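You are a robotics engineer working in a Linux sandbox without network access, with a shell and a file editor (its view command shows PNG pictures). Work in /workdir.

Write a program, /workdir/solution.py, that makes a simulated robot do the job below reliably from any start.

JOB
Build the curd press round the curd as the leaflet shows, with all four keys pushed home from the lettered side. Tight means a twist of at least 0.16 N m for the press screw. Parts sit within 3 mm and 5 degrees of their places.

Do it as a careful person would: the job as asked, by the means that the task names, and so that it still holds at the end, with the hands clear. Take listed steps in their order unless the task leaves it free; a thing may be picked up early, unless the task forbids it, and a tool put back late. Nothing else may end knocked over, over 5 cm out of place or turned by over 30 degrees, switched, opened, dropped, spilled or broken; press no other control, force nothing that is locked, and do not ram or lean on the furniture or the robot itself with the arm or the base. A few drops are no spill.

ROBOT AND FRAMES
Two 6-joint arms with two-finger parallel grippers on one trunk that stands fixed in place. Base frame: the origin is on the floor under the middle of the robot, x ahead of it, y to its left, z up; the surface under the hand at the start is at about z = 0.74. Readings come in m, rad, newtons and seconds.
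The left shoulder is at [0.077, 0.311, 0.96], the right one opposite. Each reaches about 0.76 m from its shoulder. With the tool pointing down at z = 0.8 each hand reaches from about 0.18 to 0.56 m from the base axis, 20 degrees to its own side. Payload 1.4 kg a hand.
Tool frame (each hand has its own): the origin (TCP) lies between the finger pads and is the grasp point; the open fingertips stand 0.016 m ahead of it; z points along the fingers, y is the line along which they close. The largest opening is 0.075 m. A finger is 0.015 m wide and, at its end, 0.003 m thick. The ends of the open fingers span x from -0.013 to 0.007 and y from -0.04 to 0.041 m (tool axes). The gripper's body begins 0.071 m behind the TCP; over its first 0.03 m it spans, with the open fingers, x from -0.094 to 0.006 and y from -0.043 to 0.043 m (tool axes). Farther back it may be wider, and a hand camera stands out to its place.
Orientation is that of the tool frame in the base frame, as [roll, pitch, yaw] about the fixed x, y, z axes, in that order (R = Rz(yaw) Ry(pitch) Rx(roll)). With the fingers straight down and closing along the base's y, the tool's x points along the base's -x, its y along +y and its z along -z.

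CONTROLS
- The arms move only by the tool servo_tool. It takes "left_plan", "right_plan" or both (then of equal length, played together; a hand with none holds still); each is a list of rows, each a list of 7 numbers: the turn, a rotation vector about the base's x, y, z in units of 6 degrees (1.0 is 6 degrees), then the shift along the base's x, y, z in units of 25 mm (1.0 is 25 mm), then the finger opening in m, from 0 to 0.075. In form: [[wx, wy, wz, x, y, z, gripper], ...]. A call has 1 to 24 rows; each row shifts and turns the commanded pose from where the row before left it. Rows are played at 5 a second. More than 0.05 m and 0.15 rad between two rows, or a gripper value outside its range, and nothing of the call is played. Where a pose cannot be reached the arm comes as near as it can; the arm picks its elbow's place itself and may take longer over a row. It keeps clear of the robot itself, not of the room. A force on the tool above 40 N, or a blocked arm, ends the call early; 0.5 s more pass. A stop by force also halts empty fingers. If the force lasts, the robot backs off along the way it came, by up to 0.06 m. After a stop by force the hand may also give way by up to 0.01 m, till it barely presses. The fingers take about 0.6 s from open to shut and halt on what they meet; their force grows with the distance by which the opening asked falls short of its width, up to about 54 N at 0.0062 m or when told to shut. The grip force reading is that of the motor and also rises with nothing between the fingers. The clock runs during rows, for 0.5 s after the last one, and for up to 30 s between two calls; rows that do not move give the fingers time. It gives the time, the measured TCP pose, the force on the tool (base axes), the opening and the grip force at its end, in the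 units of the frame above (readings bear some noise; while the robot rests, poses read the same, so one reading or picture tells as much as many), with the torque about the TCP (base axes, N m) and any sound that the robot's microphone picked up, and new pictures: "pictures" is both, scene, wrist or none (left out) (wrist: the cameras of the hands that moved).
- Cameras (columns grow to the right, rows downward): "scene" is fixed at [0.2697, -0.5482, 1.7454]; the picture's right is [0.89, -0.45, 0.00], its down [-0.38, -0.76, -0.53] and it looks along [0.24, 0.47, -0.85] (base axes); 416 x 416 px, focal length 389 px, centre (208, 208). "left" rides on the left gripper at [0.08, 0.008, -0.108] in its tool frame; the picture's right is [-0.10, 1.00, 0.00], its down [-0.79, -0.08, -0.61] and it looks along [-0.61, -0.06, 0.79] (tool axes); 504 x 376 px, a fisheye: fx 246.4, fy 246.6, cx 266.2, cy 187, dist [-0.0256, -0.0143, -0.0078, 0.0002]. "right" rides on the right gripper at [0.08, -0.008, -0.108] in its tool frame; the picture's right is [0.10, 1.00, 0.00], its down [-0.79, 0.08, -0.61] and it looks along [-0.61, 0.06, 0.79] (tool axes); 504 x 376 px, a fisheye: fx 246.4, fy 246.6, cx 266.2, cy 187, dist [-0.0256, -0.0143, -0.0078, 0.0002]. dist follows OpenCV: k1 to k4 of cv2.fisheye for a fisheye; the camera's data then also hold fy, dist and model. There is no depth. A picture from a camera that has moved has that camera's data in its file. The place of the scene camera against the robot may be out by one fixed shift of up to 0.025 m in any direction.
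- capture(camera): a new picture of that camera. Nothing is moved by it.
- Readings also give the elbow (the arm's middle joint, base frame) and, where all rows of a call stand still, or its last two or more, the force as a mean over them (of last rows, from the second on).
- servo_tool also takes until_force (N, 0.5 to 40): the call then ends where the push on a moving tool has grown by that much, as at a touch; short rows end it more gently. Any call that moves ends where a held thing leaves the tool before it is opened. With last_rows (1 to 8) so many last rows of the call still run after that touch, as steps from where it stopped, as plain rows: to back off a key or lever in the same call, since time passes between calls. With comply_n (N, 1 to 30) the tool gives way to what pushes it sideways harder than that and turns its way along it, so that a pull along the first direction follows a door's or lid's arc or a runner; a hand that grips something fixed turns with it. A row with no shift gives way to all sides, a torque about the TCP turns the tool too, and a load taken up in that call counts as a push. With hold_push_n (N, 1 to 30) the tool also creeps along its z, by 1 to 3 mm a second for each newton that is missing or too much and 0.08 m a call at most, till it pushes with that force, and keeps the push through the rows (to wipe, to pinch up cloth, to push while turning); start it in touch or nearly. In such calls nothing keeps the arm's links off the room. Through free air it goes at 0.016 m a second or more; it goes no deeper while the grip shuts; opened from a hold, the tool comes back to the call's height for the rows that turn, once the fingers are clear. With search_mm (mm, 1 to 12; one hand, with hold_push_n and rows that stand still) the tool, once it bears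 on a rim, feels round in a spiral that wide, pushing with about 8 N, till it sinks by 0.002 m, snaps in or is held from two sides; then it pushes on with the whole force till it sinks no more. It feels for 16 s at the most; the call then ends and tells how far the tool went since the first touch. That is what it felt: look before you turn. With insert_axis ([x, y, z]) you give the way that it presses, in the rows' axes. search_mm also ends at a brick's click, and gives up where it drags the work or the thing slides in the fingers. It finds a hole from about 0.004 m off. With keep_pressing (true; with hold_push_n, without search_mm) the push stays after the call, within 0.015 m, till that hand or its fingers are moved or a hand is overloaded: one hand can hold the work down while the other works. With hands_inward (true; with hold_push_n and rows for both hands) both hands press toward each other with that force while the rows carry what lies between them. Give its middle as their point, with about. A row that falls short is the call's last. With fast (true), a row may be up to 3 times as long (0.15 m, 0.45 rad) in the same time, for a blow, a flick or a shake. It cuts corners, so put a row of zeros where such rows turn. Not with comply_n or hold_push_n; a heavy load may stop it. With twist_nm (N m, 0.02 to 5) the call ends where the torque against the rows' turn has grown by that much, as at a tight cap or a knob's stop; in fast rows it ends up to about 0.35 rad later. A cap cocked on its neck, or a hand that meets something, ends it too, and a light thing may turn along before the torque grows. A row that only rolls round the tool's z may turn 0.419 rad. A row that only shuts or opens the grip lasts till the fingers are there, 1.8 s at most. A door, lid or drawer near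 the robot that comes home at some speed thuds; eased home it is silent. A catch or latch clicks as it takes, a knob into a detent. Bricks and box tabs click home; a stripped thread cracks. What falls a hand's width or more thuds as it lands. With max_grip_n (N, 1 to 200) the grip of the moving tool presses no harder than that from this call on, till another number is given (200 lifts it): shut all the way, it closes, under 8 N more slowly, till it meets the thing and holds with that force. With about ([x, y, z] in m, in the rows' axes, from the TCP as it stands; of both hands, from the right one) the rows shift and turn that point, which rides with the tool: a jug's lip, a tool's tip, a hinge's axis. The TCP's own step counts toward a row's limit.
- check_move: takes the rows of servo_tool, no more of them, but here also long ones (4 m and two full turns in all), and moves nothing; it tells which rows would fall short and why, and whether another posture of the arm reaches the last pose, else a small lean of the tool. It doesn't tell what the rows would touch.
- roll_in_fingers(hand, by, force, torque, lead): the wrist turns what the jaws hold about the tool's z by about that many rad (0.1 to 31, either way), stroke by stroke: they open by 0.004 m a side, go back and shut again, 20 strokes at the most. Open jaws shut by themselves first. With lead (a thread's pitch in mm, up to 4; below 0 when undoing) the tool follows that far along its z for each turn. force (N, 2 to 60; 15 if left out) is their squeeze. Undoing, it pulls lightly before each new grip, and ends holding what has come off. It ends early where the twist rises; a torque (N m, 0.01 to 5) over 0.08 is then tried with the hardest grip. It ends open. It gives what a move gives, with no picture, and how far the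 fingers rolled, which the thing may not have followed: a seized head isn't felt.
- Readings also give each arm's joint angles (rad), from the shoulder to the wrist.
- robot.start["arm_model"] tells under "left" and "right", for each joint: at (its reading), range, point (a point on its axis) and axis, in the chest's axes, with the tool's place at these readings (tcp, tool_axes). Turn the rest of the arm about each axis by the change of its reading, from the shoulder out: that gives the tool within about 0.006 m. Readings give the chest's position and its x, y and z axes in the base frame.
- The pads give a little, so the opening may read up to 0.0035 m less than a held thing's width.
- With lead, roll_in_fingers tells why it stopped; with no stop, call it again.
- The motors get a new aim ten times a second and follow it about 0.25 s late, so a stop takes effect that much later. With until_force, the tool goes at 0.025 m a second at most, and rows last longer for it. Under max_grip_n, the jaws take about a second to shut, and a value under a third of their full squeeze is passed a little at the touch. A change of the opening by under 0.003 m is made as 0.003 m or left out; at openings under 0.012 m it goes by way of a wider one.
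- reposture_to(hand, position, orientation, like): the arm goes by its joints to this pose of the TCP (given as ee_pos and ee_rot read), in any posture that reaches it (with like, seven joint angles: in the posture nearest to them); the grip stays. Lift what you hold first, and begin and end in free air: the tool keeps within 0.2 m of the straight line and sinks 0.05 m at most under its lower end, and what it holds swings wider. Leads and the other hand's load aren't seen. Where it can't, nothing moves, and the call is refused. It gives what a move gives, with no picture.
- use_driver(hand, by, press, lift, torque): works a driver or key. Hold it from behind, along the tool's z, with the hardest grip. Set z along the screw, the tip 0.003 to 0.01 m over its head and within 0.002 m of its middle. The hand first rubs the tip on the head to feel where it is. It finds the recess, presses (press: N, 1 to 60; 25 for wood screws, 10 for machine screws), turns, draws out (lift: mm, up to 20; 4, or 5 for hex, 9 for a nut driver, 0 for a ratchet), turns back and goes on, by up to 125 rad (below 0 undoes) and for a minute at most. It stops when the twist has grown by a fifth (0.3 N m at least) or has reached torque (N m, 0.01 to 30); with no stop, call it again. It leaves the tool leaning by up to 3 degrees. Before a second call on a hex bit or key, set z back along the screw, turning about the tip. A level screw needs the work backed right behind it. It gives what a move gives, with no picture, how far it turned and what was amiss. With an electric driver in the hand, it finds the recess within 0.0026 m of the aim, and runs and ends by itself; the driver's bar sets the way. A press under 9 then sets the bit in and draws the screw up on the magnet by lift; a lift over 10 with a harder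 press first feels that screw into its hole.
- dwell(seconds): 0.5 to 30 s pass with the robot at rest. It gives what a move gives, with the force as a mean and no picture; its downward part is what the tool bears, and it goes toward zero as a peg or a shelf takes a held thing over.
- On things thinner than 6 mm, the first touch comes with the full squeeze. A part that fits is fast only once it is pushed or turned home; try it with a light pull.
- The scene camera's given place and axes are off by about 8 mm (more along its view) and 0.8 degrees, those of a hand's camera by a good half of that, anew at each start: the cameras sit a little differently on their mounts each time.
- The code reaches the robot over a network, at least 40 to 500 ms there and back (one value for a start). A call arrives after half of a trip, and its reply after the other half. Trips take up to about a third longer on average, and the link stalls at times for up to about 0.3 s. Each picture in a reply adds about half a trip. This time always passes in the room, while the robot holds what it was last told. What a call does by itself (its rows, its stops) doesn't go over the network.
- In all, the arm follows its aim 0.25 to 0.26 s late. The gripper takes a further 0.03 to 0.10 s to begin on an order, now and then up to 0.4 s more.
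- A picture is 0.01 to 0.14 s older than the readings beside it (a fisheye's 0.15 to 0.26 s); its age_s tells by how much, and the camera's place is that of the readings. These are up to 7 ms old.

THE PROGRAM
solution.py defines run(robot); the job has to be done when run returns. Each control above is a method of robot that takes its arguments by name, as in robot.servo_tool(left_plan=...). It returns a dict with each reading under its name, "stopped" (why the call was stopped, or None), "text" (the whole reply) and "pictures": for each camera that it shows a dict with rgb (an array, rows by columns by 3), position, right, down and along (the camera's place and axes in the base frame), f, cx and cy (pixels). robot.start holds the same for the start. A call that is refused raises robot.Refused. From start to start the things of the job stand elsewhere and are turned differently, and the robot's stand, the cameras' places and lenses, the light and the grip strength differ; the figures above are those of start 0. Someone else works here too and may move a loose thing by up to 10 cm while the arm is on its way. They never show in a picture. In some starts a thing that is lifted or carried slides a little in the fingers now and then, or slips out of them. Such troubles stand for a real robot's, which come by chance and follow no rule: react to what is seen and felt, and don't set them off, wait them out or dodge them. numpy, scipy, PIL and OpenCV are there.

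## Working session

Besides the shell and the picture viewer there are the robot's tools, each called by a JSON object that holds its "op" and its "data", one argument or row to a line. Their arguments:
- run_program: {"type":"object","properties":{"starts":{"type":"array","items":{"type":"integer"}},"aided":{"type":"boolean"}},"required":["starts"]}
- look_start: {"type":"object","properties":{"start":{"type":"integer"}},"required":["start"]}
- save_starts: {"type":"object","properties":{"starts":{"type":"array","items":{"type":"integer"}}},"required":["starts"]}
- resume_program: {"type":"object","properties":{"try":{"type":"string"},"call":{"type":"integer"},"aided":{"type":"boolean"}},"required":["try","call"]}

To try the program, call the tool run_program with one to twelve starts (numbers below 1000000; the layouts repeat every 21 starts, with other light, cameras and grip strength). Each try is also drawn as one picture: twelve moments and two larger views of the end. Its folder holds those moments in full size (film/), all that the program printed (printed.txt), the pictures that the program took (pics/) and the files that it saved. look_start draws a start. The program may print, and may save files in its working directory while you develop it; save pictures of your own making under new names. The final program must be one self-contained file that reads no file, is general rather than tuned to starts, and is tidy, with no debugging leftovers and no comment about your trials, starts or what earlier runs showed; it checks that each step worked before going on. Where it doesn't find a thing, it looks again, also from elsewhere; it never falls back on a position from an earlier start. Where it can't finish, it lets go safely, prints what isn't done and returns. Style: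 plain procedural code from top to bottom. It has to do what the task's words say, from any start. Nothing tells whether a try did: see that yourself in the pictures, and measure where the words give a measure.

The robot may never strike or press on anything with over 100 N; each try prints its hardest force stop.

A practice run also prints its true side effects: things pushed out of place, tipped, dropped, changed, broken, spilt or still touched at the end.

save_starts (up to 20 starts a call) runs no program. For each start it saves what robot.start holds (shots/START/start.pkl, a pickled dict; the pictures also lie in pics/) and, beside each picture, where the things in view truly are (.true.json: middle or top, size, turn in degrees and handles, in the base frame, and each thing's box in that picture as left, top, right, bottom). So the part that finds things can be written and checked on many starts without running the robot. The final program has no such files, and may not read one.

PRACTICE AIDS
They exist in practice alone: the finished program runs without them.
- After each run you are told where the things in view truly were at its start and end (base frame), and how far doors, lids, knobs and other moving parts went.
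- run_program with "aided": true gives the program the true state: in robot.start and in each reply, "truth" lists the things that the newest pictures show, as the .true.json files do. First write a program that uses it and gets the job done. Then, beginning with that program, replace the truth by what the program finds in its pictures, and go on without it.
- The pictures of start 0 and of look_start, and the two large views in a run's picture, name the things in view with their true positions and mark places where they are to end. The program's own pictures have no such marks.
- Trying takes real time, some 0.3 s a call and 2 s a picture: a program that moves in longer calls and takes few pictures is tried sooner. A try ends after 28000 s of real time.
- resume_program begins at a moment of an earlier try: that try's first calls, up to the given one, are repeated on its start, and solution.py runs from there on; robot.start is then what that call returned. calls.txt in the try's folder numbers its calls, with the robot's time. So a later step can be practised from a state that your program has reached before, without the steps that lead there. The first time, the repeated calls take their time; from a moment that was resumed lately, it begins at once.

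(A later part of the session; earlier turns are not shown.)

```bash
cd /workdir; cat src/l_screw.py src/m_job.py src/c_parts.py src/f_state.py
```

```text
# ---------------------------------------------------------------- turning the screw

HANDLE = 58 * MM * Z
FORK = 16 * MM
PLAY = 15 * DEG


def fork_pose(screw, R):
    return frame(carry(pose_of(screw), HANDLE), R) @ frame(-PAD_POINT * Z)


def plan_strokes(screw, drop):
    """The arm, and its tool's orientation at the start of a stroke, that leave most room to roll half a turn round the handle."""
    options, solids = [], obstacles(screw)
    for arm, lean, swing in itertools.product(job.arms, range(10, 36, 5), (-20, 0, 20)):
        outward = pose_of(screw)[:3, 3] - pose_of(arm.parent)[:3, 3]
        R = aim(np.arctan2(outward[1], outward[0]) / DEG + swing, lean) @ rz(np.arange(-140, 141, 10) * DEG)
        q = posture(arm, np.array([shifted(fork_pose(screw, R), height * Z) for height in (10 * MM, -drop)]))
        free = leeway(q).min(0)
        marks = np.full(len(R), -np.inf)
        marks[free > 0.02] = np.minimum(free[free > 0.02] / 0.15, 1) + np.minimum(arm_room(arm, q[1, free > 0.02], WIDE, solids) / (5 * MM), 1)
        options += [(marks[k:k + 21].min() - lean / 30, arm, R[k]) for k in range(len(R) - 20)]
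    mark, arm, R = max(options, key=lambda option: option[0])
    if not np.isfinite(mark):
        raise Trouble("no hand can turn the screw")
    return arm, R


def handle_roll(screw, R):
    """The roll from R, within half a turn, at which the fingers lie along the screw's handle."""
    along = R.T @ pose_of(screw)[:3, 0]
    return wrap(np.arctan2(along[1], along[0]) - 80 * DEG, np.pi) + 80 * DEG


def twist_on(arm):
    """The torque about the downward axis that the tool exerts, from how far the joints lag."""
    torques = (arm.command - arm.slack * JOINT_STICKING - arm.q) * JOINT_STIFFNESS
    J = joint_jacobian(arm.side, arm.q)
    basis = J.T @ np.eye(6)[:, 2:] / (JOINT_STIFFNESS * (JOINT_STICKING + 0.002))[:, None]
    return -np.linalg.lstsq(basis, torques / (JOINT_STIFFNESS * (JOINT_STICKING + 0.002)), rcond=None)[0][0]


def roll_of(arm, R):
    """How far the tool is rolled from R."""
    return wrap(yaw_of(R.T @ pose_of(arm)[:3, :3]) - np.pi / 2) + np.pi / 2


def roll(arm, screw, R, end, opening, **options):
    """Set the fingers and roll the tool about the handle; whether it got there.

    The robot stops a call when the loose fingers come off the handle; then the roll is taken up again.
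    """
    for _ in range(12):
        start, arm.opening = roll_of(arm, R), opening
        angles = np.r_[[start] * 3 * (abs(opening - arm.width) > 5 * MM), np.linspace(start, end, int(abs(end - start) / 0.145) + 2)[1:]]
        postures = np.vstack([arm.q, reachable(arm, fork_pose(screw, R @ rz(angles)))])
        try:
            drive(arm, postures, 0 * postures, **options)
            return True
        except Trouble as trouble:
            if "left the tool" not in str(trouble):
                return False
    return False


def tighten(screw):
    def height():
        return (inv(pose_of(job.base)) @ pose_of(screw))[2, 3] - 90 * MM

    arm, R = plan_strokes(screw, height() + 4 * MM)
    T = fork_pose(screw, R @ rz(handle_roll(screw, R)))
    make_way(arm, reachable(arm, T)[None])
    travel(arm, shifted(T, 35 * MM * Z), 40 * MM)
    screens = [part for q in posture(arm, fork_pose(screw, R @ rz(np.arange(0, 3.6, 0.5)))) for part in arm_solids(arm, q, WIDE)]
    watch(other_arm(arm), carry(pose_of(screw), SCREW.points[::20]), lambda ways: 2 * np.abs(ways[:, 2] - 0.3), screens)
    inspect(arm, screw, screw.seat)
    start = handle_roll(screw, R)
    land(arm, fork_pose(screw, R @ rz(start)))
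    for _ in range(20):
        twist = 0
        while twist < 0.22 and roll_of(arm, R) < np.pi:
            end = min(roll_of(arm, R) + (2 * np.pi if height() > 4 * MM else 20 * DEG), np.pi + PLAY)
            twist = twist_on(arm) if roll(arm, screw, R, end, FORK, twist_nm=0.3) else 0.3
        turned = max(roll_of(arm, R) - PLAY - start, 0)
        screw.local = screw.local @ frame(-turned / (2 * np.pi) * 4 * MM * Z, rz(-turned))
        loosen(screw, spread([0.3, 0.3, 8], [0.2, 0.2, 1]))
        roll(arm, screw, R, roll_of(arm, R) - PLAY, FORK)
        if twist >= 0.22:
            break
        roll(arm, screw, R, 0, WIDE)
        inspect(arm, screw, screw.seat)
        start = handle_roll(screw, R)
        if height() < -7 * MM:
            break
        if abs(start) > 8 * DEG:
            roll(arm, screw, R, start, WIDE)
    roll(arm, screw, R, roll_of(arm, R), 40 * MM)
    inspect(arm, screw, screw.seat)
    glide(arm, shifted(pose_of(arm), 30 * MM * Z))


# ---------------------------------------------------------------- the job

HALF_TURNS, QUARTER_TURNS, EIGHTH_TURNS = (rz(np.arange(n) * 2 * np.pi / n) for n in (2, 4, 8))
KEY_TURNS = [ry(k * np.pi / 2) for k in range(4)]


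def begin(robot):
    job.robot, job.covariance, job.nodes, job.things, job.built = robot, np.zeros((0, 0)), [], [], []
    job.arms = [add_arm(name) for name in HANDS]
    job.trays, job.base = [add_thing(name + " tray") for name in HANDS], add_thing("base")
    take_readings(robot.start)
    for arm in job.arms:
        arm.q_seen = arm.q


def survey():
    """Look over the table with both hands and find the base, the trays and the parts."""
    views = {arm: {} for arm in job.arms}
    for first, round_ in zip((True, False, False), ((1, 1), (0, 2), (2, 0))):
        for arm, k in zip(job.arms, round_):
            travel(arm, lookouts(arm)[k], WIDE)
            picture = job.robot.capture(camera=arm.name)["pictures"][arm.name]
            if first:
                find_camera(arm, picture)
            take_view(arm, picture)
            views[arm][k] = keep_view(arm)
    if not find(job.base, [views[arm][0] for arm in job.arms], ((0.33, -0.2), (0.66, 0.2)), count=3):
        seek(job.base)
    for arm, tray, names in zip(job.arms, job.trays, (("curd", "plate", "follower", "pad"), ("beam", "screw"))):
        middle, over, far = (views[arm][k] for k in range(3))
        get_bearings(over)
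        observe(over, job.base)
        if not find_tray(arm, tray, [over, middle, far]):
            raise Trouble(f"the {tray.name} is nowhere to be seen")
        for name in names:
            find(add_thing(name, arm.side), [middle, over, far], side_region(arm, inner=0.03))


def find_lettered_side():
    """Look at a long side of the base, and turn what is known of it so that its -y is the side with the keyholes."""
    base, votes, options = job.base, [], []
    if base.lost:
        seek(base)
    for arm, side in itertools.product(job.arms, BOTH):
        T = pose_of(base)
        holes = carry(T, np.array([[x, 66.5 * side, -18.7] for x in (-100, -90, 90, 100)]) * MM)
        options.append((*best_view(arm, holes, lambda ways: 2.5 - 2.5 * side * ways @ T[:3, 1]), arm))
    for _, T, arm in sorted(options, key=lambda option: option[0]):
        if T is None:
            break
        travel(arm, T, WIDE)
        if not look(arm, base):
            lose(base, "the base is not where it was")
        votes += keyhole_signs(arm.view, base)
        total = sum(vote * weight for vote, weight in votes)
        if abs(total) > max(2.5, 0.6 * sum(weight for _, weight in votes)):
            base.local = base.local @ frame(R=HALF_TURNS[int(total < 0)])
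            return True
    raise Trouble("the keyholes of the base do not show")


def base_seats():
    """Places on the bare table between the trays where both arms reach the press, its lettered side to the right."""
    x, y, yaw = np.array(list(itertools.product(range(400, 461, 10), range(-100, 101, 5), (-25, -20, -15, -10, -5)))).T
    cost = np.abs(x - 420) / 40 + np.abs(y) / 100 + np.abs(yaw + 15) / 20
    poses = frame(np.column_stack([x * MM, y * MM, np.full(len(x), TABLE + 45 * MM)]), rz(yaw * DEG))
    rim = carry(poses, BASE.points[BASE.points[:, 2] < -39 * MM][::3])
    for solids, wanted in (([(tray.form, tray.local) for tray in job.trays], 12 * MM), (obstacles(job.base, *job.trays), 30 * MM)):
        room = clearance(rim + 5 * MM * Z, 0, solids, floor=0)
        cost += np.where(room > 5 * MM, np.maximum(1 - room / wanted, 0), np.inf)
    return [seat_for(job.base, None, poses[k, :3, 3] / MM, poses[k, :3, :3], cost=cost[k]) for k in np.argsort(cost)[:3] if np.isfinite(cost[k])]


def parts(name):
    """The parts of a kind, the nearest first."""
    return sorted((thing for thing in job.things if thing.name == name), key=lambda thing: np.inf if thing.local is None else pose_of(thing)[0, 3])


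def fit_part(thing, on, place, turns, *entry, **more):
    install(thing, [seat_for(thing, on, place, R, *entry, **more) for R in turns])


def build():
    """The steps of the leaflet; of each pair, the far one goes in first."""
    base = job.base
    (plate,), (curd,), (follower,), (pad,), (beam,), (screw,) = map(parts, ("plate", "curd", "follower", "pad", "beam", "screw"))
    side_boards, end_boards, uprights, long_keys, short_keys = map(parts, ("side board", "end board", "upright", "long key", "short key"))
    persist("the lettered side of the base is not known", find_lettered_side)
    install(base, base_seats())
    fit_part(plate, base, (0, 0, -3), HALF_TURNS, -Z, 3, (3, -2.5, 0), (2.8, 4, 0), [(2.6, 2.6, 0)])
    fit_part(curd, base, (0, 0, 8), HALF_TURNS)
    for board, side, R in zip(side_boards, BOTH, HALF_TURNS):
        fit_part(board, base, (0, 37.4 * side, -12), [R], -Z, 12, (4, 3 * side, 0), (3.5, 4.5, 0), [(0, 3, 0), (3.5, 0, 0)])
    for board, end in zip(end_boards, (1, -1)):
        fit_part(board, base, (50 * end, 0, 0), HALF_TURNS, -Z, 62, (2.5 * end, -2.5, 0), (10, 5, 0), [(3, 0, 0), (0, 2, 0)])
    fit_part(follower, base, (0, 0, 48), HALF_TURNS, -Z, 14, (3, -3, 0), (3.3, 4.9, 0), [(2.8, 2.8, 0)])
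    fit_part(pad, follower, (0, 0, 23), QUARTER_TURNS, -Z, 8, (2.5 * np.sign(follower.local[0, 0]), 0, 0), (9, 0, 0), [(2.8, 0, 0)])
    for upright, end in zip(uprights, (1, -1)):
        fit_part(upright, base, (100 * end, 0, -32), HALF_TURNS, -Z, 32, (3 * end, 3, 0), (7, 7, 0), [(3, 3, 0)])
    for key, end in zip(long_keys, (1, -1)):
        fit_part(key, base, (100 * end, -65, -18.7), KEY_TURNS, Y, 88, rest=42)
    fit_part(beam, base, (0, 0, 100.5), HALF_TURNS, -Z, 46)
    for key, upright in zip(short_keys, uprights):
        flip = HALF_TURNS[int(upright.local[0, 0] < 0)].round()
        fit_part(key, upright, flip @ [0, -20, 159.5], [flip @ R for R in KEY_TURNS], flip @ Y, 31, rest=7)
    fit_part(screw, beam, (0, 0, 3), EIGHTH_TURNS, -Z, 19, (2 * np.sign(beam.local[0, 0]), 0, 0), (8, 0, 0), [(2.5, 0, 0)])
    tighten(screw)


def stand_clear(arm):
    """Put down what the hand still holds, and draw the arm back to its rest."""
    try:
        if arm.held is not None:
            put(arm, plan_move(arm.held, []).seat)
        park(arm)
    except Trouble as trouble:
        print(f"The {arm.name} hand is not clear: {trouble}")


def run(robot):
    begin(robot)
    try:
        survey()
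        build()
    except Trouble as trouble:
        print(f"The press is not finished: {trouble}")
    for arm in job.arms:
        stand_clear(arm)
def key_shape(shank):
    """A key along y, from the shoulder of its head; the tip is tapered."""
    taper = [((4 * a, shank - 5, 4 * b), (2.2 * a, shank, 2.2 * b)) for a in BOTH for b in BOTH]
    return shape([block(16, 22, -8, 8, y=-11), block(8, shank - 5, -4, 4, y=(shank - 5) / 2), block(4.4, 5, -2.2, 2.2, y=shank - 2.5)],
                 lines=taper, skip=[block(9, 4.9, -5, 5, y=shank - 5 + 2.45)], fillet=1)


def square(size, z):
    return [((a * size / 2, b * size / 2, z), (-b * size / 2, a * size / 2, z)) for a in BOTH for b in BOTH]


BASE = shape([block(270, 130, -40, 0)],
             [block(26.6, 26.6, -32, 1, x=100 * s) for s in BOTH] + [block(140.6, 14.4, -12, 1, y=37.4 * s) for s in BOTH]
             + [block(89, 58, -3, 1)] + [block(9, 110, -23.2, -14.2, x=100 * s, y=-20) for s in BOTH], step=4)
PLATE = shape([block(88, 57, 0, 11)], [block(3, 70, 8, 12, x=12.1 * (i - 2.5)) for i in range(6)])
PLATE.weights[(np.abs(PLATE.points[:, :2]) < np.array([43, 28]) * MM).all(1)] *= 0.3
CURD = shape([block(84, 54, 0, 40)], skip=[block(9, 9, z - 4.5, z + 4.5, 42 * a, 27 * b) for a in BOTH for b in BOTH for z in (0, 40)], fillet=4)
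SIDE_BOARD = shape([block(140, 14, 0, 74)], [block(10.8, 10, -1, 75, x=50 * s, y=7) for s in BOTH])
END_BOARD = shape([block(9.8, 70, 0, 62)], fillet=1.5)
FOLLOWER = shape([block(88, 59, 0, 10)], rounds=[(0, 0, 16, 10, 31), (0, 0, 9.3, 31, 31)])
PAD = shape([], rounds=[(0, 0, 9, 0, 19)], fillet=1.6)
UPRIGHT = shape([block(26, 26, 0, 132.5), block(18, 18, 132.5, 174), block(12, 12, 174, 178)],
                [block(9, 40, z - 4.5, z + 4.5) for z in (13, 159.5)], skip=[block(20, 20, 173.9, 177.9)])
LONG_KEY = key_shape(88)
SHORT_KEY = key_shape(42)
BEAM = shape([block(250, 40, 0, 22)], [block(19, 19, -1, 23, x=100 * s) for s in BOTH], [(0, 0, 7.9, 22, 22)], square(22, 22), step=3)
SCREW = shape([block(56, 13.4, 46, 64)], rounds=[(0, 0, 7.1, 0, 37.5), (0, 0, 12, 37.5, 46)], fillet=2)
HOLDER = shape([], rounds=[(0, 0, 14, 0, 20), (0, 0, 7.8, 20, 20)])
TRAYS = {"left": shape([block(276.6, 291.3, -10, 0)], step=5), "right": shape([block(283, 288.6, -10, 0)], step=5)}
CLEATS = {"left": [block(26, 32, 0, 12, x, y) for x in (56.3, 111.3) for y in (65, -90.5)],
          "right": [block(6, 22, 0, 4, x, y) for x, y in ((-32, 114.6), (-32, 64.6), (-76, 14.6), (-76, -35.4))]}

FLAT = np.eye(3)
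ON_SIDE = rx(90 * DEG)
ALONG_X = rz(-90 * DEG)


def kind(form, colour, *rests):
    """rests: the ways a part may lie, each as its orientation, the heights of its outlines in mm and its period in degrees."""
    return SimpleNamespace(form=form, colour=colour, rests=rests)


KINDS = {
    "left tray": kind(TRAYS["left"], "pale", (rz(-30 * DEG), [5], 60)),
    "right tray": kind(TRAYS["right"], "pale", (rz(-30 * DEG), [5], 60)),
    "base": kind(BASE, "oak", (FLAT, [40], 180)),
    "beam": kind(BEAM, "walnut", (FLAT, [21], 180)),
    "long key": kind(LONG_KEY, "red", (FLAT, [11], 360)),
    "short key": kind(SHORT_KEY, "blue", (FLAT, [11], 360)),
    "curd": kind(CURD, "white", (FLAT, [39], 180)),
    "plate": kind(PLATE, "walnut", (FLAT, [7.9], 180)),
    "side board": kind(SIDE_BOARD, "oak", (FLAT, [73], 360)),
    "end board": kind(END_BOARD, "walnut", (FLAT, [61], 180)),
    "upright": kind(UPRIGHT, "oak", (ON_SIDE @ rz(90 * DEG), [21], 360)),
    "follower": kind(FOLLOWER, "oak", (FLAT, [9, 30], 180)),
    "holder": kind(HOLDER, "oak", (FLAT, [19], 1)),
    "screw": kind(SCREW, "black", (ON_SIDE, [11], 360), (FLAT, [62], 180)),
    "pad": kind(PAD, "brass", (FLAT, [18], 1), (ON_SIDE, [9], 180))}

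# The racks and rests of the trays: what each is made for, where (mm) and how turned.
RACKS = {
    "left": [(name, (x, y, 0), R) for name, y, R in (("side board", 65, ALONG_X), ("end board", -90.5, FLAT)) for x in (56.3, 111.3)],
    "right": [("long key", (-108, y, 8), ALONG_X) for y in (114.6, 64.6)] + [("short key", (-108, y, 8), ALONG_X) for y in (14.6, -35.4)]
    + [("upright", (x, 124.4, 13), ON_SIDE @ rz(90 * DEG)) for x in (0, 52)] + [("holder", (-87.4, -98.8, 0), FLAT)]}


# ---------------------------------------------------------------- what is known: a tree of poses and their joint covariance

SKEW = 1.5 * DEG
WOBBLE = 0.35 * DEG


class Node(SimpleNamespace):
    """A pose in the tree; it equals only itself."""
    __eq__, __hash__ = object.__eq__, object.__hash__


def spread(turns, shifts, axes=np.eye(3)):
    """The covariance of a pose known within turns (degrees) and shifts (mm) along the axes."""
    R = np.kron(np.eye(2), axes[:3, :3])
    return R @ np.diag(np.r_[np.ones(3) * turns * DEG, np.ones(3) * shifts * MM] ** 2) @ R.T


def add_node(parent, local, covariance, **more):
    first = len(job.covariance)
    job.covariance = np.pad(job.covariance, (0, len(covariance)))
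    job.covariance[first:, first:] = covariance
    job.nodes.append(Node(parent=parent, local=local, slot=slice(first, len(job.covariance)), errors=None, **more))
    return job.nodes[-1]


def add_arm(name):
    """An arm hangs on a shoulder and carries a camera; each of its joints reads off by a fixed and a changing angle."""
    side = SIDE[name]
    shoulder = add_node(None, frame([0.06, 0.3 * side, 0.96], rx(0.3 * DEG * side) @ ry(-0.7 * DEG)), spread(0.5, 3))
    arm = add_node(shoulder, None, np.diag(np.repeat([SKEW, WOBBLE], 6) ** 2), name=name, side=side, held=None, view=None,
                   command=None, opening=WIDE, read=np.zeros(6), play=np.zeros(6))
    arm.errors = np.zeros(12)
    arm.camera = add_node(arm, nominal_mount(side), spread(0.5, 4.5))
    return arm


def attach(thing, parent, local, covariance):
    """Forget all that was known of where a thing is, and put it anew on a parent (None: the room)."""
    job.covariance[thing.slot] = job.covariance[:, thing.slot] = 0
    job.covariance[thing.slot, thing.slot] = covariance
    thing.parent, thing.local = parent, local


def loosen(thing, covariance):
    job.covariance[thing.slot, thing.slot] += covariance


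def true_joints(arm, q):
    return q + arm.errors[:6] + arm.errors[6:]


def pose_of(node):
    if node is None:
        return np.eye(4)
    return pose_of(node.parent) @ (node.local if node.errors is None else chain(node.side, true_joints(node, node.q))[2])


def lever(offset):
    """What a nudge of a rigid body amounts to at a point that lies off its origin."""
    M = np.eye(6)
    M[3:, :3] = np.cross(np.eye(3), offset).T
    return M


def joint_jacobian(side, q):
    axes, points, T = chain(side, q)
    return np.swapaxes(np.concatenate([axes, np.cross(axes, T[..., None, :3, 3] - points)], -1), -1, -2)


def sensitivity(node, point):
    """How each unknown nudges a node, taken at a point that rides with it."""
    J = np.zeros((6, len(job.covariance)))
    while node is not None:
        own = lever(point - pose_of(node)[:3, 3]) @ np.kron(np.eye(2), pose_of(node.parent)[:3, :3])
        J[:, node.slot] = own if node.errors is None else np.tile(own @ joint_jacobian(node.side, true_joints(node, node.q)), 2)
        node = node.parent
    return J


def relation(node, other, point=None):
    """The sensitivity and the covariance of a node's pose relative to another."""
    point = pose_of(node)[:3, 3] if point is None else point
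    H = sensitivity(node, point) - sensitivity(other, point)
    return H, H @ job.covariance @ H.T


def learn(H, before, off, after):
    """Take in that a relation, known within before, has turned out to be off by off, within after."""
    gain = job.covariance @ H.T @ np.linalg.inv(before)
    job.covariance -= gain @ (before - after) @ gain.T
    job.covariance = (job.covariance + job.covariance.T) / 2
    change = gain @ off
    for node in job.nodes:
        if node.errors is not None:
            node.errors = node.errors + change[node.slot]
        elif node.local is not None:
            node.local = nudged(node.local, change[node.slot])


def age_wobble(arm):
    """What was learnt of the changing part of an arm's errors fades as its posture changes."""
    keep = np.exp(-0.5 * (norm(arm.q - arm.q_seen) / 0.8) ** 2 - 0.008 * (norm(arm.q - arm.q_seen) > 0.002))
    rows = np.arange(arm.slot.start + 6, arm.slot.stop)
    arm.errors[6:] *= keep
    job.covariance[rows] *= keep
    job.covariance[:, rows] *= keep
    job.covariance[rows, rows] += (1 - keep ** 2) * WOBBLE ** 2
    arm.q_seen = arm.q


def take_readings(reply):
    """The joints' angles are what the motors read, less backlash and flexing. An arm without a command is commanded to where it is."""
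    for arm in job.arms:
        tool = frame(reply[arm.name + "_ee_pos"], Rotation.from_euler("xyz", reply[arm.name + "_ee_rot"]).as_matrix())
        read = joints_for(arm.side, shifted(tool, -np.array([0.06, 0.3 * arm.side, 0.96])))
        if np.isnan(read).any():
            read = np.delete(reply[arm.name + "_joint angles"], 2)
        if arm.command is None:
            arm.command, arm.slack = read, np.zeros(6)
        arm.play = np.where(np.abs(read - arm.read) < 0.01, np.clip(arm.play + (read - arm.read) / 0.001, -1, 1), arm.slack)
        arm.read, arm.q = read, read - arm.play * JOINT_BACKLASH - (arm.command - read) * JOINT_FLEX
        arm.width = reply[arm.name + "_gripper_width"]


# ---------------------------------------------------------------- seeing things

def take_view(arm, picture):
    age_wobble(arm)
    arm.view = make_view(picture)
    other = other_arm(arm)
    arm.view.camera, arm.view.screens = arm.camera, arm_solids(other, other.q, other.width)
    mask_gripper(arm.view, arm)


def edges_only(points, tangents, weights):
    return SimpleNamespace(points=points, tangents=tangents, weights=weights, bevels=0 * points, boxes=np.zeros((0, 2, 3)), tubes=[])


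def find_camera(arm, picture):
    """Learn how the camera sits on the gripper from the outline of the fingers."""
    fingers = shape([block(1, 1, -200, -199)], lines=[pair for line in finger_outlines(arm) for pair in zip(line, line[1:])])
    view, tool = make_view(picture), pose_of(arm)
    view.pose = pose_of(arm.camera)
    H, before = relation(arm, arm.camera)
    before += spread(0.4, [0.3, 0.3, 0.6], tool)
    found = locate(view, fingers, tool, np.linalg.inv(before), reach=24)
    learn(H, before, gap(tool, found.pose), np.linalg.inv(found.info))


def is_known(node):
    return node is None or node in job.arms or (node.local is not None and is_known(node.parent))


def known_things():
    return [thing for thing in job.things if is_known(thing)]


def in_the_way(thing, view):
    """The other things, with their poses, that may hide a part of this one."""
    points = carry(pose_of(thing), thing.form.points[::max(1, len(thing.form.points) // 80)])
    others = [(other.form, pose_of(other)) for other in known_things() if other is not thing] + view.screens
    return [(form, T) for form, T in others
            if hidden_by(np.array([[form.low, form.high]]), carry(inv(T), view.pose[:3, 3]), carry(inv(T), points), 8 * MM).any()]


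def expectation(view, thing, point):
    """The relation of a thing to a camera, with what no picture can tell added to its covariance."""
    H, covariance = relation(thing, view.camera, point)
    sight = point - view.pose[:3, 3]
    covariance += spread(0.15, 0.1 + 0.7 * norm(sight))
    covariance[3:, 3:] += np.outer(sight, sight) * 0.003 ** 2
    return H, covariance


def doubt_in_pixels(view, covariance, T, point):
    """How far a point that rides with a pose may be from where it is expected in a picture."""
    sight = point - view.pose[:3, 3]
    across = (np.eye(3) - np.outer(unit(sight), unit(sight))) @ lever(point - T[:3, 3])[3:]
    return np.sqrt(np.linalg.eigvalsh(across @ covariance @ across.T)[-1]) / norm(sight) * view.focal[0]


def get_bearings(view):
    """Learn roughly where a camera is from all the things at rest that it sees, taken as one."""
    view.pose = pose_of(view.camera)
    seen = []
    for thing in known_things():
        T = pose_of(thing)
        if thing.parent not in job.arms and is_clear(view, pixels(view, carry(inv(view.pose) @ T, thing.form.points[::5]))).any():
            points, tangents, weights = outline(view, thing.form, T, in_the_way(thing, view))
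            seen.append((weights @ drawn(view, T, points, tangents)[2], thing, carry(T, points), tangents @ T[:3, :3].T, weights))
    if sum(item[0] for item in seen) < 150:
        return
    anchor = max(seen, key=lambda item: item[0])[1]
    points, tangents, weights = (np.concatenate([item[i] for item in seen]) for i in (2, 3, 4))
    T, thin = frame(points.mean(0)), len(points) // 700 + 1
    H, before = expectation(view, anchor, T[:3, 3])
    doubt = doubt_in_pixels(view, before, T, T[:3, 3])
    if doubt > 1.5:
        scene = edges_only(points[::thin] - T[:3, 3], tangents[::thin] * thin, weights[::thin])
        found = locate(view, scene, T, np.linalg.inv(before), reach=min(30, 6 + 3 * doubt))
        if found.score > 0.3:
            seen_to = np.linalg.inv(np.linalg.inv(found.info - np.linalg.inv(before) + firmness(30, 300)) + spread(0.3, 0.8))
            after = np.linalg.inv(np.linalg.inv(before) + seen_to)
            learn(H, before, gap(T, found.pose), after)


def sighting(view, thing):
    """Fit a thing in a picture, near where it is believed to be."""
    view.pose, T = pose_of(view.camera), pose_of(thing)
    H, before = expectation(view, thing, T[:3, 3])
    doubt = doubt_in_pixels(view, before, T, carry(T, middle_of(thing.form)))
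    others = in_the_way(thing, view)
    if doubt > 2:
        found = locate(view, thing.form, T, np.linalg.inv(before), others, min(30, 3 + 2 * doubt))
    else:
        found = fit(view, thing.form, T, np.linalg.inv(before), others, (3, 2, 1.5, 1.0, 0.7))
    found.lesson = H, before, gap(T, found.pose), np.linalg.inv(found.info)
    return found
```

```bash
cd /workdir; cat src/i_grasp.py dev/hook.py
```

```text
# ---------------------------------------------------------------- choosing a grasp

PAD_POINT = 10 * MM
OPENING_ROOM = 9 * MM


def pinches(points, axes, width, leans=range(-48, 49, 6), skews=(0,), top=1000, cost=0.0):
    """Tool poses in a part's frame that close along the axes at the points (x, y, z in mm, and a cost), at many leans.

    A skewed tool comes at the part askew, and the part rights itself between the closing fingers.
    """
    axis, point, flip, lean, skew = map(np.array, zip(*itertools.product(axes, points, BOTH, leans, skews)))
    closing, down = axis * flip[:, None], np.where(np.abs(axis[:, 2:]) > 0.9, Y, -Z)
    R = np.stack([np.cross(closing, down), closing, down], -1) @ ry(lean * DEG)
    tool, gripped = (frame(point[:, :3] * MM, axes) @ frame(-PAD_POINT * Z) for axes in (R @ rx(skew * DEG), R))
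    bite = top - (carry(tool, [[0, s * width * MM / 2, 16 * MM] for s in BOTH])[..., 2] / MM).max(1)
    cost = cost + point[:, 3] + np.abs(skew) / 15 + np.maximum(8 - bite, 0) / 8
    return tuple(column[bite > 3] for column in (tool, gripped, np.full(len(R), width * MM), cost))


def grasp_table(*groups):
    tool, gripped, width, cost = map(np.concatenate, zip(*groups))
    return SimpleNamespace(tool=tool, gripped=gripped, width=width, cost=cost)


def some_of(table, rows):
    return SimpleNamespace(**{name: column[rows] for name, column in vars(table).items()})


ALL_ROUND = rz(np.arange(12) * np.pi / 12) @ Y
SKEWS = range(-24, 25, 6)
STEEP = range(-78, 79, 6)
KEY_GRASPS = grasp_table(pinches([(0, y, z, abs(y + 11) / 20 + (z - 2) / 10) for y in (-11, -15, -19) for z in (2, 4, 6)], [X], 16, STEEP))
GRASPS = {
    "base": grasp_table(pinches([(x, 0, -4, abs(x) / 15) for x in (0, -12, 12)], [Y], 60.4, skews=(0, -8, 8))),
    "plate": grasp_table(pinches([(x, 0, z, abs(x) / 40) for x in (0, -15, 15, -30, 30) for z in (12, 13)], [Y], 57, skews=SKEWS, top=12)),
    "curd": grasp_table(pinches([(x, 0, z, abs(x) / 12 + (z - 20) / 20) for x in (0, -8, 8) for z in (20, 28)], [Y], 54, skews=SKEWS, top=40)),
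    "side board": grasp_table(pinches([(x, 0, z, abs(x) / 50 + abs(z - 68) / 30) for x in (0, -25, 25) for z in (64, 68, 70, 72)], [Y], 14, skews=SKEWS, top=74)),
    "end board": grasp_table(pinches([(0, y, z, abs(y) / 25 + abs(z - 56) / 30) for y in (0, -12, 12) for z in (52, 56, 58, 60)], [X], 10, skews=SKEWS, top=62)),
    "follower": grasp_table(pinches([(0, 0, 22, 0), (0, 0, 26, 0.3)], ALL_ROUND, 32)),
    "pad": grasp_table(pinches([(0, 0, z, (z - 15) / 6) for z in (15, 17, 19)], ALL_ROUND, 18, STEEP),
                       pinches([(0, 4, z, 0.3) for z in (9.5, 13)], [X], 18, STEEP), pinches([(0, y, 9.5, 0.5) for y in (2, 4.5)], [Z], 19, range(108, 253, 6))),
    "upright": grasp_table(pinches([(0, 0, z, abs(z - 100) / 100) for z in (70, 85, 100, 115, 125)], [Y], 26, range(-90, 91, 3))),
    "long key": KEY_GRASPS,
    "short key": KEY_GRASPS,
    "beam": grasp_table(pinches([(x, 0, z, abs(x) / 50 + (z - 11) / 40) for x in (0, -20, 20, -40, 40) for z in (11, 15, 19)], [Y], 40, skews=SKEWS, top=22)),
    "screw": grasp_table(pinches([(0, 0, 57, 0)], [Y], 14), pinches([(0, 0, 55, 0)], [X], 56, STEEP, cost=0.2),
                         pinches([(0, y, 18, 1) for y in (-3, 3)], [X], 14.2, [*range(-126, -53, 9), *range(54, 127, 9)]))}


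def opening_for(width):
    return min(width + OPENING_ROOM, WIDE)


def rate_poses(arm, T, width, solids, rated):
    """Lower the marks in rated by how cramped the arm is with the tool at T; minus infinity where it cannot be there."""
    live = np.isfinite(rated)
    marks = np.full(rated.shape, -np.inf)
    for size in np.unique(width):
        some = live & (width == size)
        q = posture(arm, T[some])
        free = leeway(q)
        room = np.full(len(q), -1.0)
        room[free > 0.03] = arm_room(arm, q[free > 0.03], opening_for(size), solids)
        marks[some] = np.where(room > -1 * MM, -np.maximum(5 * np.maximum(0.2 - free, 0), np.maximum(1 - room / (5 * MM), 0) ** 2), -np.inf)
    return np.minimum(rated, marks)


def ways_out(T):
    """Three directions in which the hand may leave a pose: backward, slanting and upward."""
    return np.array([unit(-T[..., :3, 2] * (1 - share) + Z * share) for share in (0, 0.5, 1)])


def rate_visit(arm, T, width, solids, rated):
    """Rate tool poses that the open hand has to get to or leave, for each of its ways out."""
    rated = rate_poses(arm, T, width, solids, rated)
    marks = np.array([rated - 0.02 * i for i in range(3)])
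    for (i, way), distance in itertools.product(enumerate(ways_out(T)), (15 * MM, 45 * MM)):
        marks[i] = rate_poses(arm, shifted(T, way * distance), width, solids, marks[i])
    return marks


def rate_pick(arm, table, T, solids, way=Z):
    """Marks for taking a thing that lies at T with each grasp, and drawing it out along way."""
    tools = T @ table.tool
    marks = rate_poses(arm, shifted(tools, 25 * MM * way), table.width, [], np.where(tools[..., 2, 2] < -0.3, 0.0, -np.inf))
    return rate_visit(arm, tools, table.width, solids, marks) - table.cost / 2 - 0.3 * (1 + tools[..., 2, 2])


def rate_place(arm, table, T, before, solids):
    """Marks for bringing a thing by way of the poses before to T with each grasp, and leaving it there."""
    tools = T @ table.gripped
    marks = np.zeros(tools.shape[:-2])
    for U in (*before, T):
        marks = rate_poses(arm, U @ table.gripped, table.width - OPENING_ROOM, solids, marks)
    return rate_visit(arm, tools, table.width, solids, marks) - table.cost / 2 - 0.3 * (1 + tools[..., 2, 2])


def seat_for(thing, on, place, R, way=-Z, depth=5, lead=(0, 0, 0), slant=(0, 0, 0), shoves=(), rest=0, cost=0.0):
    """A place (mm) for a part on another (None: the room): how it is turned, and the way and depth that it goes in.

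    With a lead, the part is offered that far aside and slanted by so many degrees, so that one corner, its toe,
    goes in first; the shoves (N), one after the other, take the toe into the seat's corner.
    With a rest, the hand lets go so many mm short of the place and then pokes the part home.
    """
    local, aside = frame((np.array(place) - rest * way) * MM, R), np.array(lead) * MM
    corners = carry(local, corners_of(thing.form.boxes).reshape(-1, 3))
    front = corners[corners @ way > (corners @ way).max() - 0.5 * MM]
    middle, half = (front.max(0) + front.min(0)) / 2, np.ptp(front, axis=0) / 2
    return Node(on=on, local=local, way=way, depth=(depth - rest) * MM, rest=rest * MM, cost=cost, aside=aside,
                slant=np.sign(aside) * slant * DEG, shoves=[-np.sign(aside) * shove for shove in shoves],
                toe=carry(inv(local), middle - np.sign(aside) * half), foot=carry(inv(local), middle), sole=carry(inv(local), front))


def moved_seat(seat, by):
    """The seat as if it lay elsewhere; its mouth moves only sideways."""
    return Node(**{**vars(seat), "local": shifted(seat.local, by), "depth": seat.depth + by @ seat.way})


def seat_pose(seat):
    return pose_of(seat.on) @ seat.local


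def seat_way(seat):
    return pose_of(seat.on)[:3, :3] @ seat.way


def entry_pose(seat, deep, aside=0.0, slanted=0.0):
    """The pose of a part whose toe has gone deep past the seat's mouth, with shares of the seat's lead and slant."""
    local = pivot(carry(seat.local, seat.toe), np.cross(seat.way, seat.slant * slanted)) @ seat.local
    return pose_of(seat.on) @ shifted(local, seat.way * (deep - seat.depth) + seat.aside * aside)


def misfit(thing, seat):
    """How far a part is short of its seat, how far beside its line, and how much it is turned from it."""
    T, home, way = pose_of(thing), seat_pose(seat), seat_way(seat)
    off = carry(home, seat.foot) - carry(T, seat.foot)
    angle = np.arccos(min(1.0, abs(T[:3, 2] @ home[:3, 2]))) if thing.name in ("pad", "screw") else norm(gap(T, home)[:3])
    return off @ way, norm(off - way * (off @ way)), angle


def sunk(thing, seat, point):
    """How far a point of a part's sole has gone past the mouth of its seat."""
    return seat.depth - (carry(seat_pose(seat), point) - carry(pose_of(thing), point)) @ seat_way(seat)


def engaged(thing, seat):
    """Whether a part is already some way into a seat."""
    short, beside, angle = misfit(thing, seat)
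    return seat.on is not None and short < seat.depth - 6 * MM and beside < 3 * MM and angle < 8 * DEG


def rate_seat(arm, thing, table, seat, solids):
    before = [pose_of(thing)] if engaged(thing, seat) else [entry_pose(seat, -15 * MM, 1, 1), entry_pose(seat, 0, 1, 1), entry_pose(seat, seat.depth / 2)]
    return rate_place(arm, table, seat_pose(seat), before, solids).max(0) - seat.cost


def free_spots(thing, solids):
    """Poses in which a thing could be put down on the level, clear of everything else. The stubby pad may be let go aslant."""
    form, rng, count = thing.form, np.random.default_rng(0), 3000
    rests = np.array([R for R, _, _ in thing.kind.rests if form is not SCREW or R is not FLAT])
    R = rz(rng.uniform(0, 2 * np.pi, count)) @ rests[rng.integers(len(rests), size=count)]
    R = turn(rng.uniform(-1, 1, (count, 3)) * 15 * DEG * (form is PAD)) @ R
    middles = rng.uniform([0.34, -0.48, 0], [0.58, 0.48, 0], (count, 3))
    middles[::3, :2] = carry(thing.origin, middle_of(form))[:2] + rng.normal(0, 30 * MM, (count // 3, 2))
    spots = frame(middles, R) @ frame(-middle_of(form))
    points = carry(spots, form.points[::max(1, len(form.points) // 60)])
    heights = np.array([ground((points + 6 * MM * way).reshape(-1, 3)).reshape(points.shape[:2]) for way in (X, -X, Y, -Y)])
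    level = (np.ptp(heights, axis=(0, 2)) == 0) & (points[..., 0].min(1) > 0.29) & (np.abs(points[..., 1]).max(1) < 0.56)
    lifts = (heights[0, :, :1] - points[..., 2].min(1, keepdims=True)) * Z
    clear = clearance(points + lifts[:, None] + 14 * MM * Z, 0, solids) > 12 * MM
    return shifted(spots, lifts)[level & clear]


def rate_stopovers(thing, spots, seats, solids):
    """For each spot, the mark of the best way on from there to one of the seats."""
    table, marks = GRASPS[thing.name], np.full(len(spots), -6.0)
    if thing.form is PAD:
        spots = np.array([frame(T[:3, 3]) if T[2, 2] > 0.7 else T for T in spots])
    for arm in job.arms if seats else ():
        place = np.max([rate_seat(arm, thing, table, seat, solids) for seat in seats], 0)
        rows = best_rows(place)
        marks = np.maximum(marks, (rate_pick(arm, some_of(table, rows), spots[:, None], solids).max(0) + place[rows]).max(1, initial=-np.inf))
    return marks


def plan_move(thing, seats):
    """The best arm and grasp to take a thing to one of the seats; else to a free spot, to take it anew there."""
    solids, options = obstacles(thing), [(-np.inf, None, 0, None)]
    if thing.parent in job.arms:
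        arms, picks = [thing.parent], [np.zeros(1)]
        table = grasp_table((inv(thing.local)[None], inv(thing.local)[None], [thing.parent.grip_width], [0.0]))
        options.append((-20, thing.parent, 0, seat_for(thing, None, thing.origin[:3, 3] / MM, thing.origin[:3, :3])))
    else:
        arms, table, thing.origin, thing.awkward = job.arms, GRASPS[thing.name], pose_of(thing), False
        picks = [rate_pick(arm, table, pose_of(thing), solids, -seat_way(thing.seat) if thing.seat else Z).max(0) for arm in arms]
    for (arm, pick), seat in itertools.product(zip(arms, picks), [] if thing.awkward else seats):
        rows = np.flatnonzero(np.isfinite(pick))
        if len(rows):
            marks = pick[rows] + rate_seat(arm, thing, some_of(table, rows), seat, solids)
            options.append((marks.max(), arm, rows[marks.argmax()], seat))
    spots = None
    for batch, enough in enumerate((-1.3, -2.2, -3, -4)):
        if max(option[0] for option in options) > enough - min((seat.cost for seat in seats), default=0):
            break
        spots = free_spots(thing, solids) if spots is None else spots
        some = spots[120 * batch:120 * batch + 120]
        onward = rate_stopovers(thing, some, seats, solids) if len(some) else some
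        for arm, pick in zip(arms, picks):
            rows = best_rows(pick)
            if len(rows) and len(some):
                marks = rate_place(arm, some_of(table, rows), some[:, None], [shifted(some[:, None], 20 * MM * Z)], solids).max(0)
                marks += pick[rows] + onward[:, None] - 0.5
                k, i = np.unravel_index(marks.argmax(), marks.shape)
                options.append((marks[k, i], arm, rows[i], seat_for(thing, None, some[k, :3, 3] / MM, some[k, :3, :3])))
    mark, arm, row, seat = max(options, key=lambda option: option[0])
    if arm is None:
        lose(thing, f"no hand can take the {thing.name} to its place")
    return SimpleNamespace(mark=mark, arm=arm, grasp=some_of(table, [row]), seat=seat)


def best_rows(marks, count=30):
    """The best few grasps, and a spread of the others that are possible."""
    order = np.argsort(-marks)[:np.isfinite(marks).sum()]
    return np.unique(np.r_[order[:count // 2], order[:len(order) // 2 + 1:max(1, len(order) // count)]])


FINGERTIPS = np.array([(x, s * y, z) for x, y, z in ((-6.3, 1.5, 14.2), (7.5, 2, 16.3), (8, 6.3, -12.7), (-41, 2, -26)) for s in BOTH]) * MM
KEY_END = -22 * MM * Y


def plan_poke(key, seat):
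    """The arm, and its tool's pose when the key is home, for pushing the key with shut fingertips while the camera sees it from the side."""
    way, end = seat_way(seat), carry(seat_pose(seat), KEY_END)
    swing, lean, roll = np.array(list(itertools.product(range(-45, 46, 15), range(15, 66, 10), range(-180, 180, 15)))).T
    R = aim(np.arctan2(way[1], way[0]) / DEG + swing, lean, roll)
    shares = np.exp((way @ R) @ FINGERTIPS.T / (1.5 * MM))
    tips = shares @ FINGERTIPS / shares.sum(1, keepdims=True)
    tools, options = frame(end, R) @ frame(-tips), []
    for arm in job.arms:
        marks = np.where(tips[:, 2] > 13.5 * MM, 0.0, -np.inf)
        for back in np.linspace(-4 * MM, misfit(key, seat)[0] + 15 * MM, 3):
            marks = rate_poses(arm, shifted(tools, -back * way), np.full(len(R), -OPENING_ROOM), obstacles(key), marks)
        marks -= (unit(carry(tools, arm.camera.local[:3, 3]) - end - 25 * MM * way) @ way) ** 2 + 0.3 * (1 - way @ R[:, :, 2].T)
        options.append((marks.max(), arm, tools[marks.argmax()]))
    mark, arm, T = max(options, key=lambda option: option[0])
    if not np.isfinite(mark):
        raise Trouble(f"no hand can push the {key.name} home")
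    return arm, T


# ================================================================ DEV HOOK
import os, sys, pickle, time, types, glob, traceback, json
np.set_printoptions(precision=2, suppress=True, linewidth=200)
_m = types.ModuleType('solmod'); _m.Node = Node; Node.__module__ = 'solmod'; sys.modules['solmod'] = _m
D = SimpleNamespace(calls=0, t=0.0, log=open('log.txt', 'w', buffering=1), step=0, skip=0, t0=time.time(), start=int(os.getcwd().split('start')[-1]), notes=[])
D.cfg = json.load(open('/workdir/dev/cfg.json'))
os.makedirs('v', exist_ok=True); TRIES = D.cfg.get('tries', 10)
_STATIC = {**{('kind', n): k for n, k in KINDS.items()}, **{('form', n): k.form for n, k in KINDS.items()}}
def say(*a): print_(f'{D.calls:4d} {D.t:6.1f}', *a, file=D.log)
print_ = print
def print(*a):
    say('PRINT', *a)
    if 'not finished' in str(a[0]): print_(f'[{D.calls}]', *a)
class _P(pickle.Pickler):
    def persistent_id(self, o):
        if o is job.robot or isinstance(o, SimpleNamespace) and hasattr(o, 'slopes'): return ('none', '')
        for k, v in _STATIC.items():
            if o is v: return k
class _U(pickle.Unpickler):
    def persistent_load(self, k): return _STATIC.get(tuple(k))
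def checkpoint(tag):
    say('CHECKPOINT', tag)
    with open(f'ck_{D.calls:04d}.pkl', 'wb') as f: _P(f).dump((D.t, D.calls, D.step, vars(job)))
class _R:
    def __init__(s, r): s.r = r; s.start = r.start; s.Refused = r.Refused
    def __getattr__(s, n):
        def f(**k):
            D.calls += 1
            r = getattr(s.r, n)(**k); D.t = r.get('time', D.t); D.last = r
            if r.get('stopped'): say('STOPPED', r['stopped'])
            for line in r.get('text', '').split('\n'):
                if 'sound' in line or 'heard' in line or 'short' in line or 'note' in line: say('TEXT', line)
            if n == 'capture': D.pic = r['pictures'][k['camera']]
            return r
        return f
_begin, _survey, _install, _parts, _lettered, _follow, _track, _look, _bear, _put, _take, _plan, _find, _setf, _run, _sits, _poke, _isin, _tighten, _roll, _insert = (
    begin, survey, install, parts, find_lettered_side, follow, track, look, bear, put, take, plan_move, find, set_fingers, run, sits, poke, is_in, tighten, roll, insert)
_NAMES = {'base': 'press base', 'plate': 'drain plate', 'curd': 'curd block', 'side board': 'grooved board', 'follower': 'press follower', 'pad': 'thrust pad',
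          'upright': 'press upright', 'beam': 'press beam', 'screw': 'press screw'}
D.truth = {}; D.thing = None
def _wanted(step):
    todo = D.cfg.get('steps', {}).get(str(D.start), D.cfg.get('default'))
    if todo is None or step == 1: return True
    if step > max(todo): raise Trouble('dev stop')
    return step in todo
def begin(robot):
    _begin(_R(robot)); job.memo = {}
    if robot.start['time'] > 0:
        best = None
        for f in sorted(glob.glob(f'/workdir/runs/*_start{D.start}/ck_*.pkl')):
            c = _U(open(f, 'rb')).load()
            if abs(c[0] - robot.start['time']) < 0.06 and np.abs(c[3]['arms'][0].read - job.arms[0].read).max() + np.abs(c[3]['arms'][1].read - job.arms[1].read).max() < 0.004: best = c
        r = job.robot; D.t, D.calls, D.skip, state = best
        vars(job).update(state); job.robot = r; take_readings(robot.start); say('RESUMED')
def survey():
    if not D.skip: _survey()
def parts(name):
    if name not in job.memo: job.memo[name] = _parts(name)
    return job.memo[name]
def find_lettered_side():
    if D.step >= D.skip:
        _lettered(); say('LETTERED yaw', round(yaw_of(job.base.local) / DEG))
    return True
def install(thing, seats):
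    D.step += 1
    if D.step < D.skip or not _wanted(D.step): return
    say('=====', D.step, thing.name); checkpoint('install'); t = D.t; D.thing = thing
    try: _install(thing, seats)
    finally: D.notes.append(f'{thing.name[:2]}{D.t - t:.0f}')
def put(arm, seat):
    checkpoint('put'); D.seat = seat; _put(arm, seat)
def poke(key):
    checkpoint('poke'); D.seat = moved_seat(key.seat, key.seat.way * key.seat.rest); _poke(key)
def plan_move(thing, seats):
    P = _plan(thing, seats); T = pose_of(thing) @ P.grasp.tool[0]
    say('plan', thing.name, P.arm.name, round(P.mark, 2), 'direct' if P.seat in seats else 'staging', 'pt', carry(P.grasp.gripped[0], PAD_POINT * Z) / MM,
        'lean', round(np.arccos(-T[2, 2]) / DEG), 'skew', round(norm(gap(P.grasp.tool[0], P.grasp.gripped[0])[:3]) / DEG), 'seat', (seat_pose(P.seat)[:3, 3] / MM).round())
    return P
def follow(arm, path, pace=1.0):
    try: _follow(arm, path, pace)
    finally:
        e = gap(tool_at(arm, path[-1]), tool_at(arm, arm.q))
        say('move', arm.name[0], 'at', pose_of(arm)[:3, 3].round(3) * 1000, 'len', round(norm(gap(*tool_at(arm, path[[0, -1]]))[3:]) / MM), 'err', (e[3:] / MM).round(1), 'w', round(arm.width / MM, 1))
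def set_fingers(arm, opening, **o):
    q = arm.q; _setf(arm, opening, **o); say('fingers', arm.name[0], round(opening / MM, 1), '->', round(arm.width / MM, 1), 'F', D.last[arm.name + '_gripper_force'], 'moved', (gap(tool_at(arm, q), pose_of(arm))[3:] / MM).round(1))
def rel(thing, seat):
    e = gap(seat_pose(seat) @ frame(seat.foot), pose_of(thing) @ frame(seat.foot)); R = pose_of(seat.on)[:3, :3].T
    return f'foot {(R @ e[3:] / MM).round(1)} rot {(R @ e[:3] / DEG).round(1)}'
def bear(arm, point, *stages):
    thing = arm.held; _bear(arm, point, *stages); seat = D.seat
    toe = pose_of(seat.on)[:3, :3].T @ (carry(pose_of(thing), seat.toe) - carry(seat_pose(seat), seat.toe)) / MM
    say(' ', sys._getframe(1).f_code.co_name, len(stages), rel(thing, seat), f'toe {toe.round(1)}' * bool(point is seat.toe), 'F', (pose_of(seat.on)[:3, :3].T @ (stages[-1][1] * np.ones(3))).round(1))
def sits(thing, seat):
    b = rel(thing, seat); D.ag = []; r = _sits(thing, seat); say('fits', r, b, np.round(D.ag, 2), '->', rel(thing, seat)); return r
_agree = agreement
def agreement(thing, T):
    r = _agree(thing, T); D.ag.append(r); return r
def is_in(thing, seat):
    r = _isin(thing, seat); say('is_in', r, rel(thing, seat)); return r
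def track(view, thing):
    T = inv(pose_of(view.camera)) @ pose_of(thing); f = sighting(view, thing); r = _track(view, thing)
    view.pose = pose_of(view.camera); e = gap(view.pose @ T @ frame(middle_of(thing.form)), pose_of(thing) @ frame(middle_of(thing.form)))
    if thing is D.thing or thing is job.base or (f.length > 60 and (not r or norm(e[3:]) > 1.5 * MM)):
        D.seen.append(f'{thing.name[:6]}{"" if r else "!"} {f.score:.2f}/{f.length:.0f}/{f.strain:.0f} d{norm(e[3:]) / MM:.1f},{norm(e[:3]) / DEG:.1f}')
    return r
def draw(view, name):
    view.pose = pose_of(view.camera); im = cv2.resize(view.rgb, None, fx=2, fy=2, interpolation=cv2.INTER_CUBIC)
    for t in known_things():
        p, _, _ = outline(view, t.form, pose_of(t), in_the_way(t, view))
        for u, v in ((pixels(view, carry(inv(view.pose) @ pose_of(t), p)) + .5) * 2).astype(int):
            im[v, u] = (255, 0, 255) if t.parent in job.arms else (0, 255, 255)
    cv2.imwrite(f'v/{D.calls:04d}{name}.jpg', im[:620, :, ::-1], [cv2.IMWRITE_JPEG_QUALITY, 92, cv2.IMWRITE_JPEG_SAMPLING_FACTOR, cv2.IMWRITE_JPEG_SAMPLING_FACTOR_444])
def _truth_line(thing):
    L = D.last.get('truth') or []
    for t in L:
        if t['name'] == 'press base': D.tbase = t
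    if thing is None or not is_known(thing) or not hasattr(D, 'tbase') or not is_known(job.base): return ''
    B = pose_of(job.base); mid = carry(pose_of(thing), middle_of(thing.form))
    ts = [t for t in L if t['name'] == _NAMES.get(thing.name, thing.name)]
    if not ts: return 'T?'
    t = min(ts, key=lambda t: norm(np.array(t['centre']) - mid))
    if thing is job.base or norm(mid - B[:3, 3]) > 0.22: return f'T d{((np.array(t["centre"]) - mid) / MM).round()} tilt {t["tilt"]} yaw {t["yaw"]}'
    true = (B[:3, :3].T @ (np.array(t['centre']) - D.tbase['centre'])) / MM - [0, 0, 22.5]
    return f'T {true.round(1)} est {(carry(inv(B), mid) / MM).round(1)} tilt {t["tilt"]} yaw {t["yaw"] - D.tbase["yaw"]}'
def look(arm, *things):
    D.seen = []
    if D.cfg.get('states'):
        with open(f'v/{D.calls + 1:04d}.pkl', 'wb') as f: _P(f).dump((D.t, D.calls, D.step, vars(job)))
    r = _look(arm, *things); say('look', arm.name[0], ' | '.join(D.seen), _truth_line(D.thing) if 'truth' in D.last else ''); draw(arm.view, arm.name[0])
    if arm.held is not None: say('   in hand', (arm.held.local[:3, 3] / MM).round(1), (turn_of(arm.held.local[:3, :3] @ D.__dict__.get('R0', np.eye(3)).T) / DEG).round(1))
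    return r
def take(arm, thing, grasp):
    D.R0 = inv(grasp.gripped[0])[:3, :3]; _take(arm, thing, grasp)
def find(thing, views, region, least=0.37, count=6):
    r = _find(thing, views, region, least, count); say('find', thing.name, r, round(thing.mark, 2), r and (carry(pose_of(thing), middle_of(thing.form)) / MM).round()); return r
def run(robot):
    try: _run(robot)
    except Exception:
        say(traceback.format_exc()); print_(traceback.format_exc()[-600:])
    print_(' '.join(D.notes), f'calls {D.calls} t {D.t:.0f} real {time.time() - D.t0:.0f}')
def tighten(screw):
    D.step += 1; _wanted(D.step); say('=====', D.step, 'tighten'); checkpoint('tighten'); D.thing = screw; return _tighten(screw)
def roll(arm, screw, R, end, opening, **o):
    a = roll_of(arm, R); r = _roll(arm, screw, R, end, opening, **o)
    say('roll', round(a / DEG), round(end / DEG), round(roll_of(arm, R) / DEG, 1), r, 'w', round(arm.width / MM, 1), 'twist', round(twist_on(arm), 3), 'ft', D.last[arm.name + '_ft_torque'], 'lag', ((arm.command - arm.q) * 1000).round())
    return r
```

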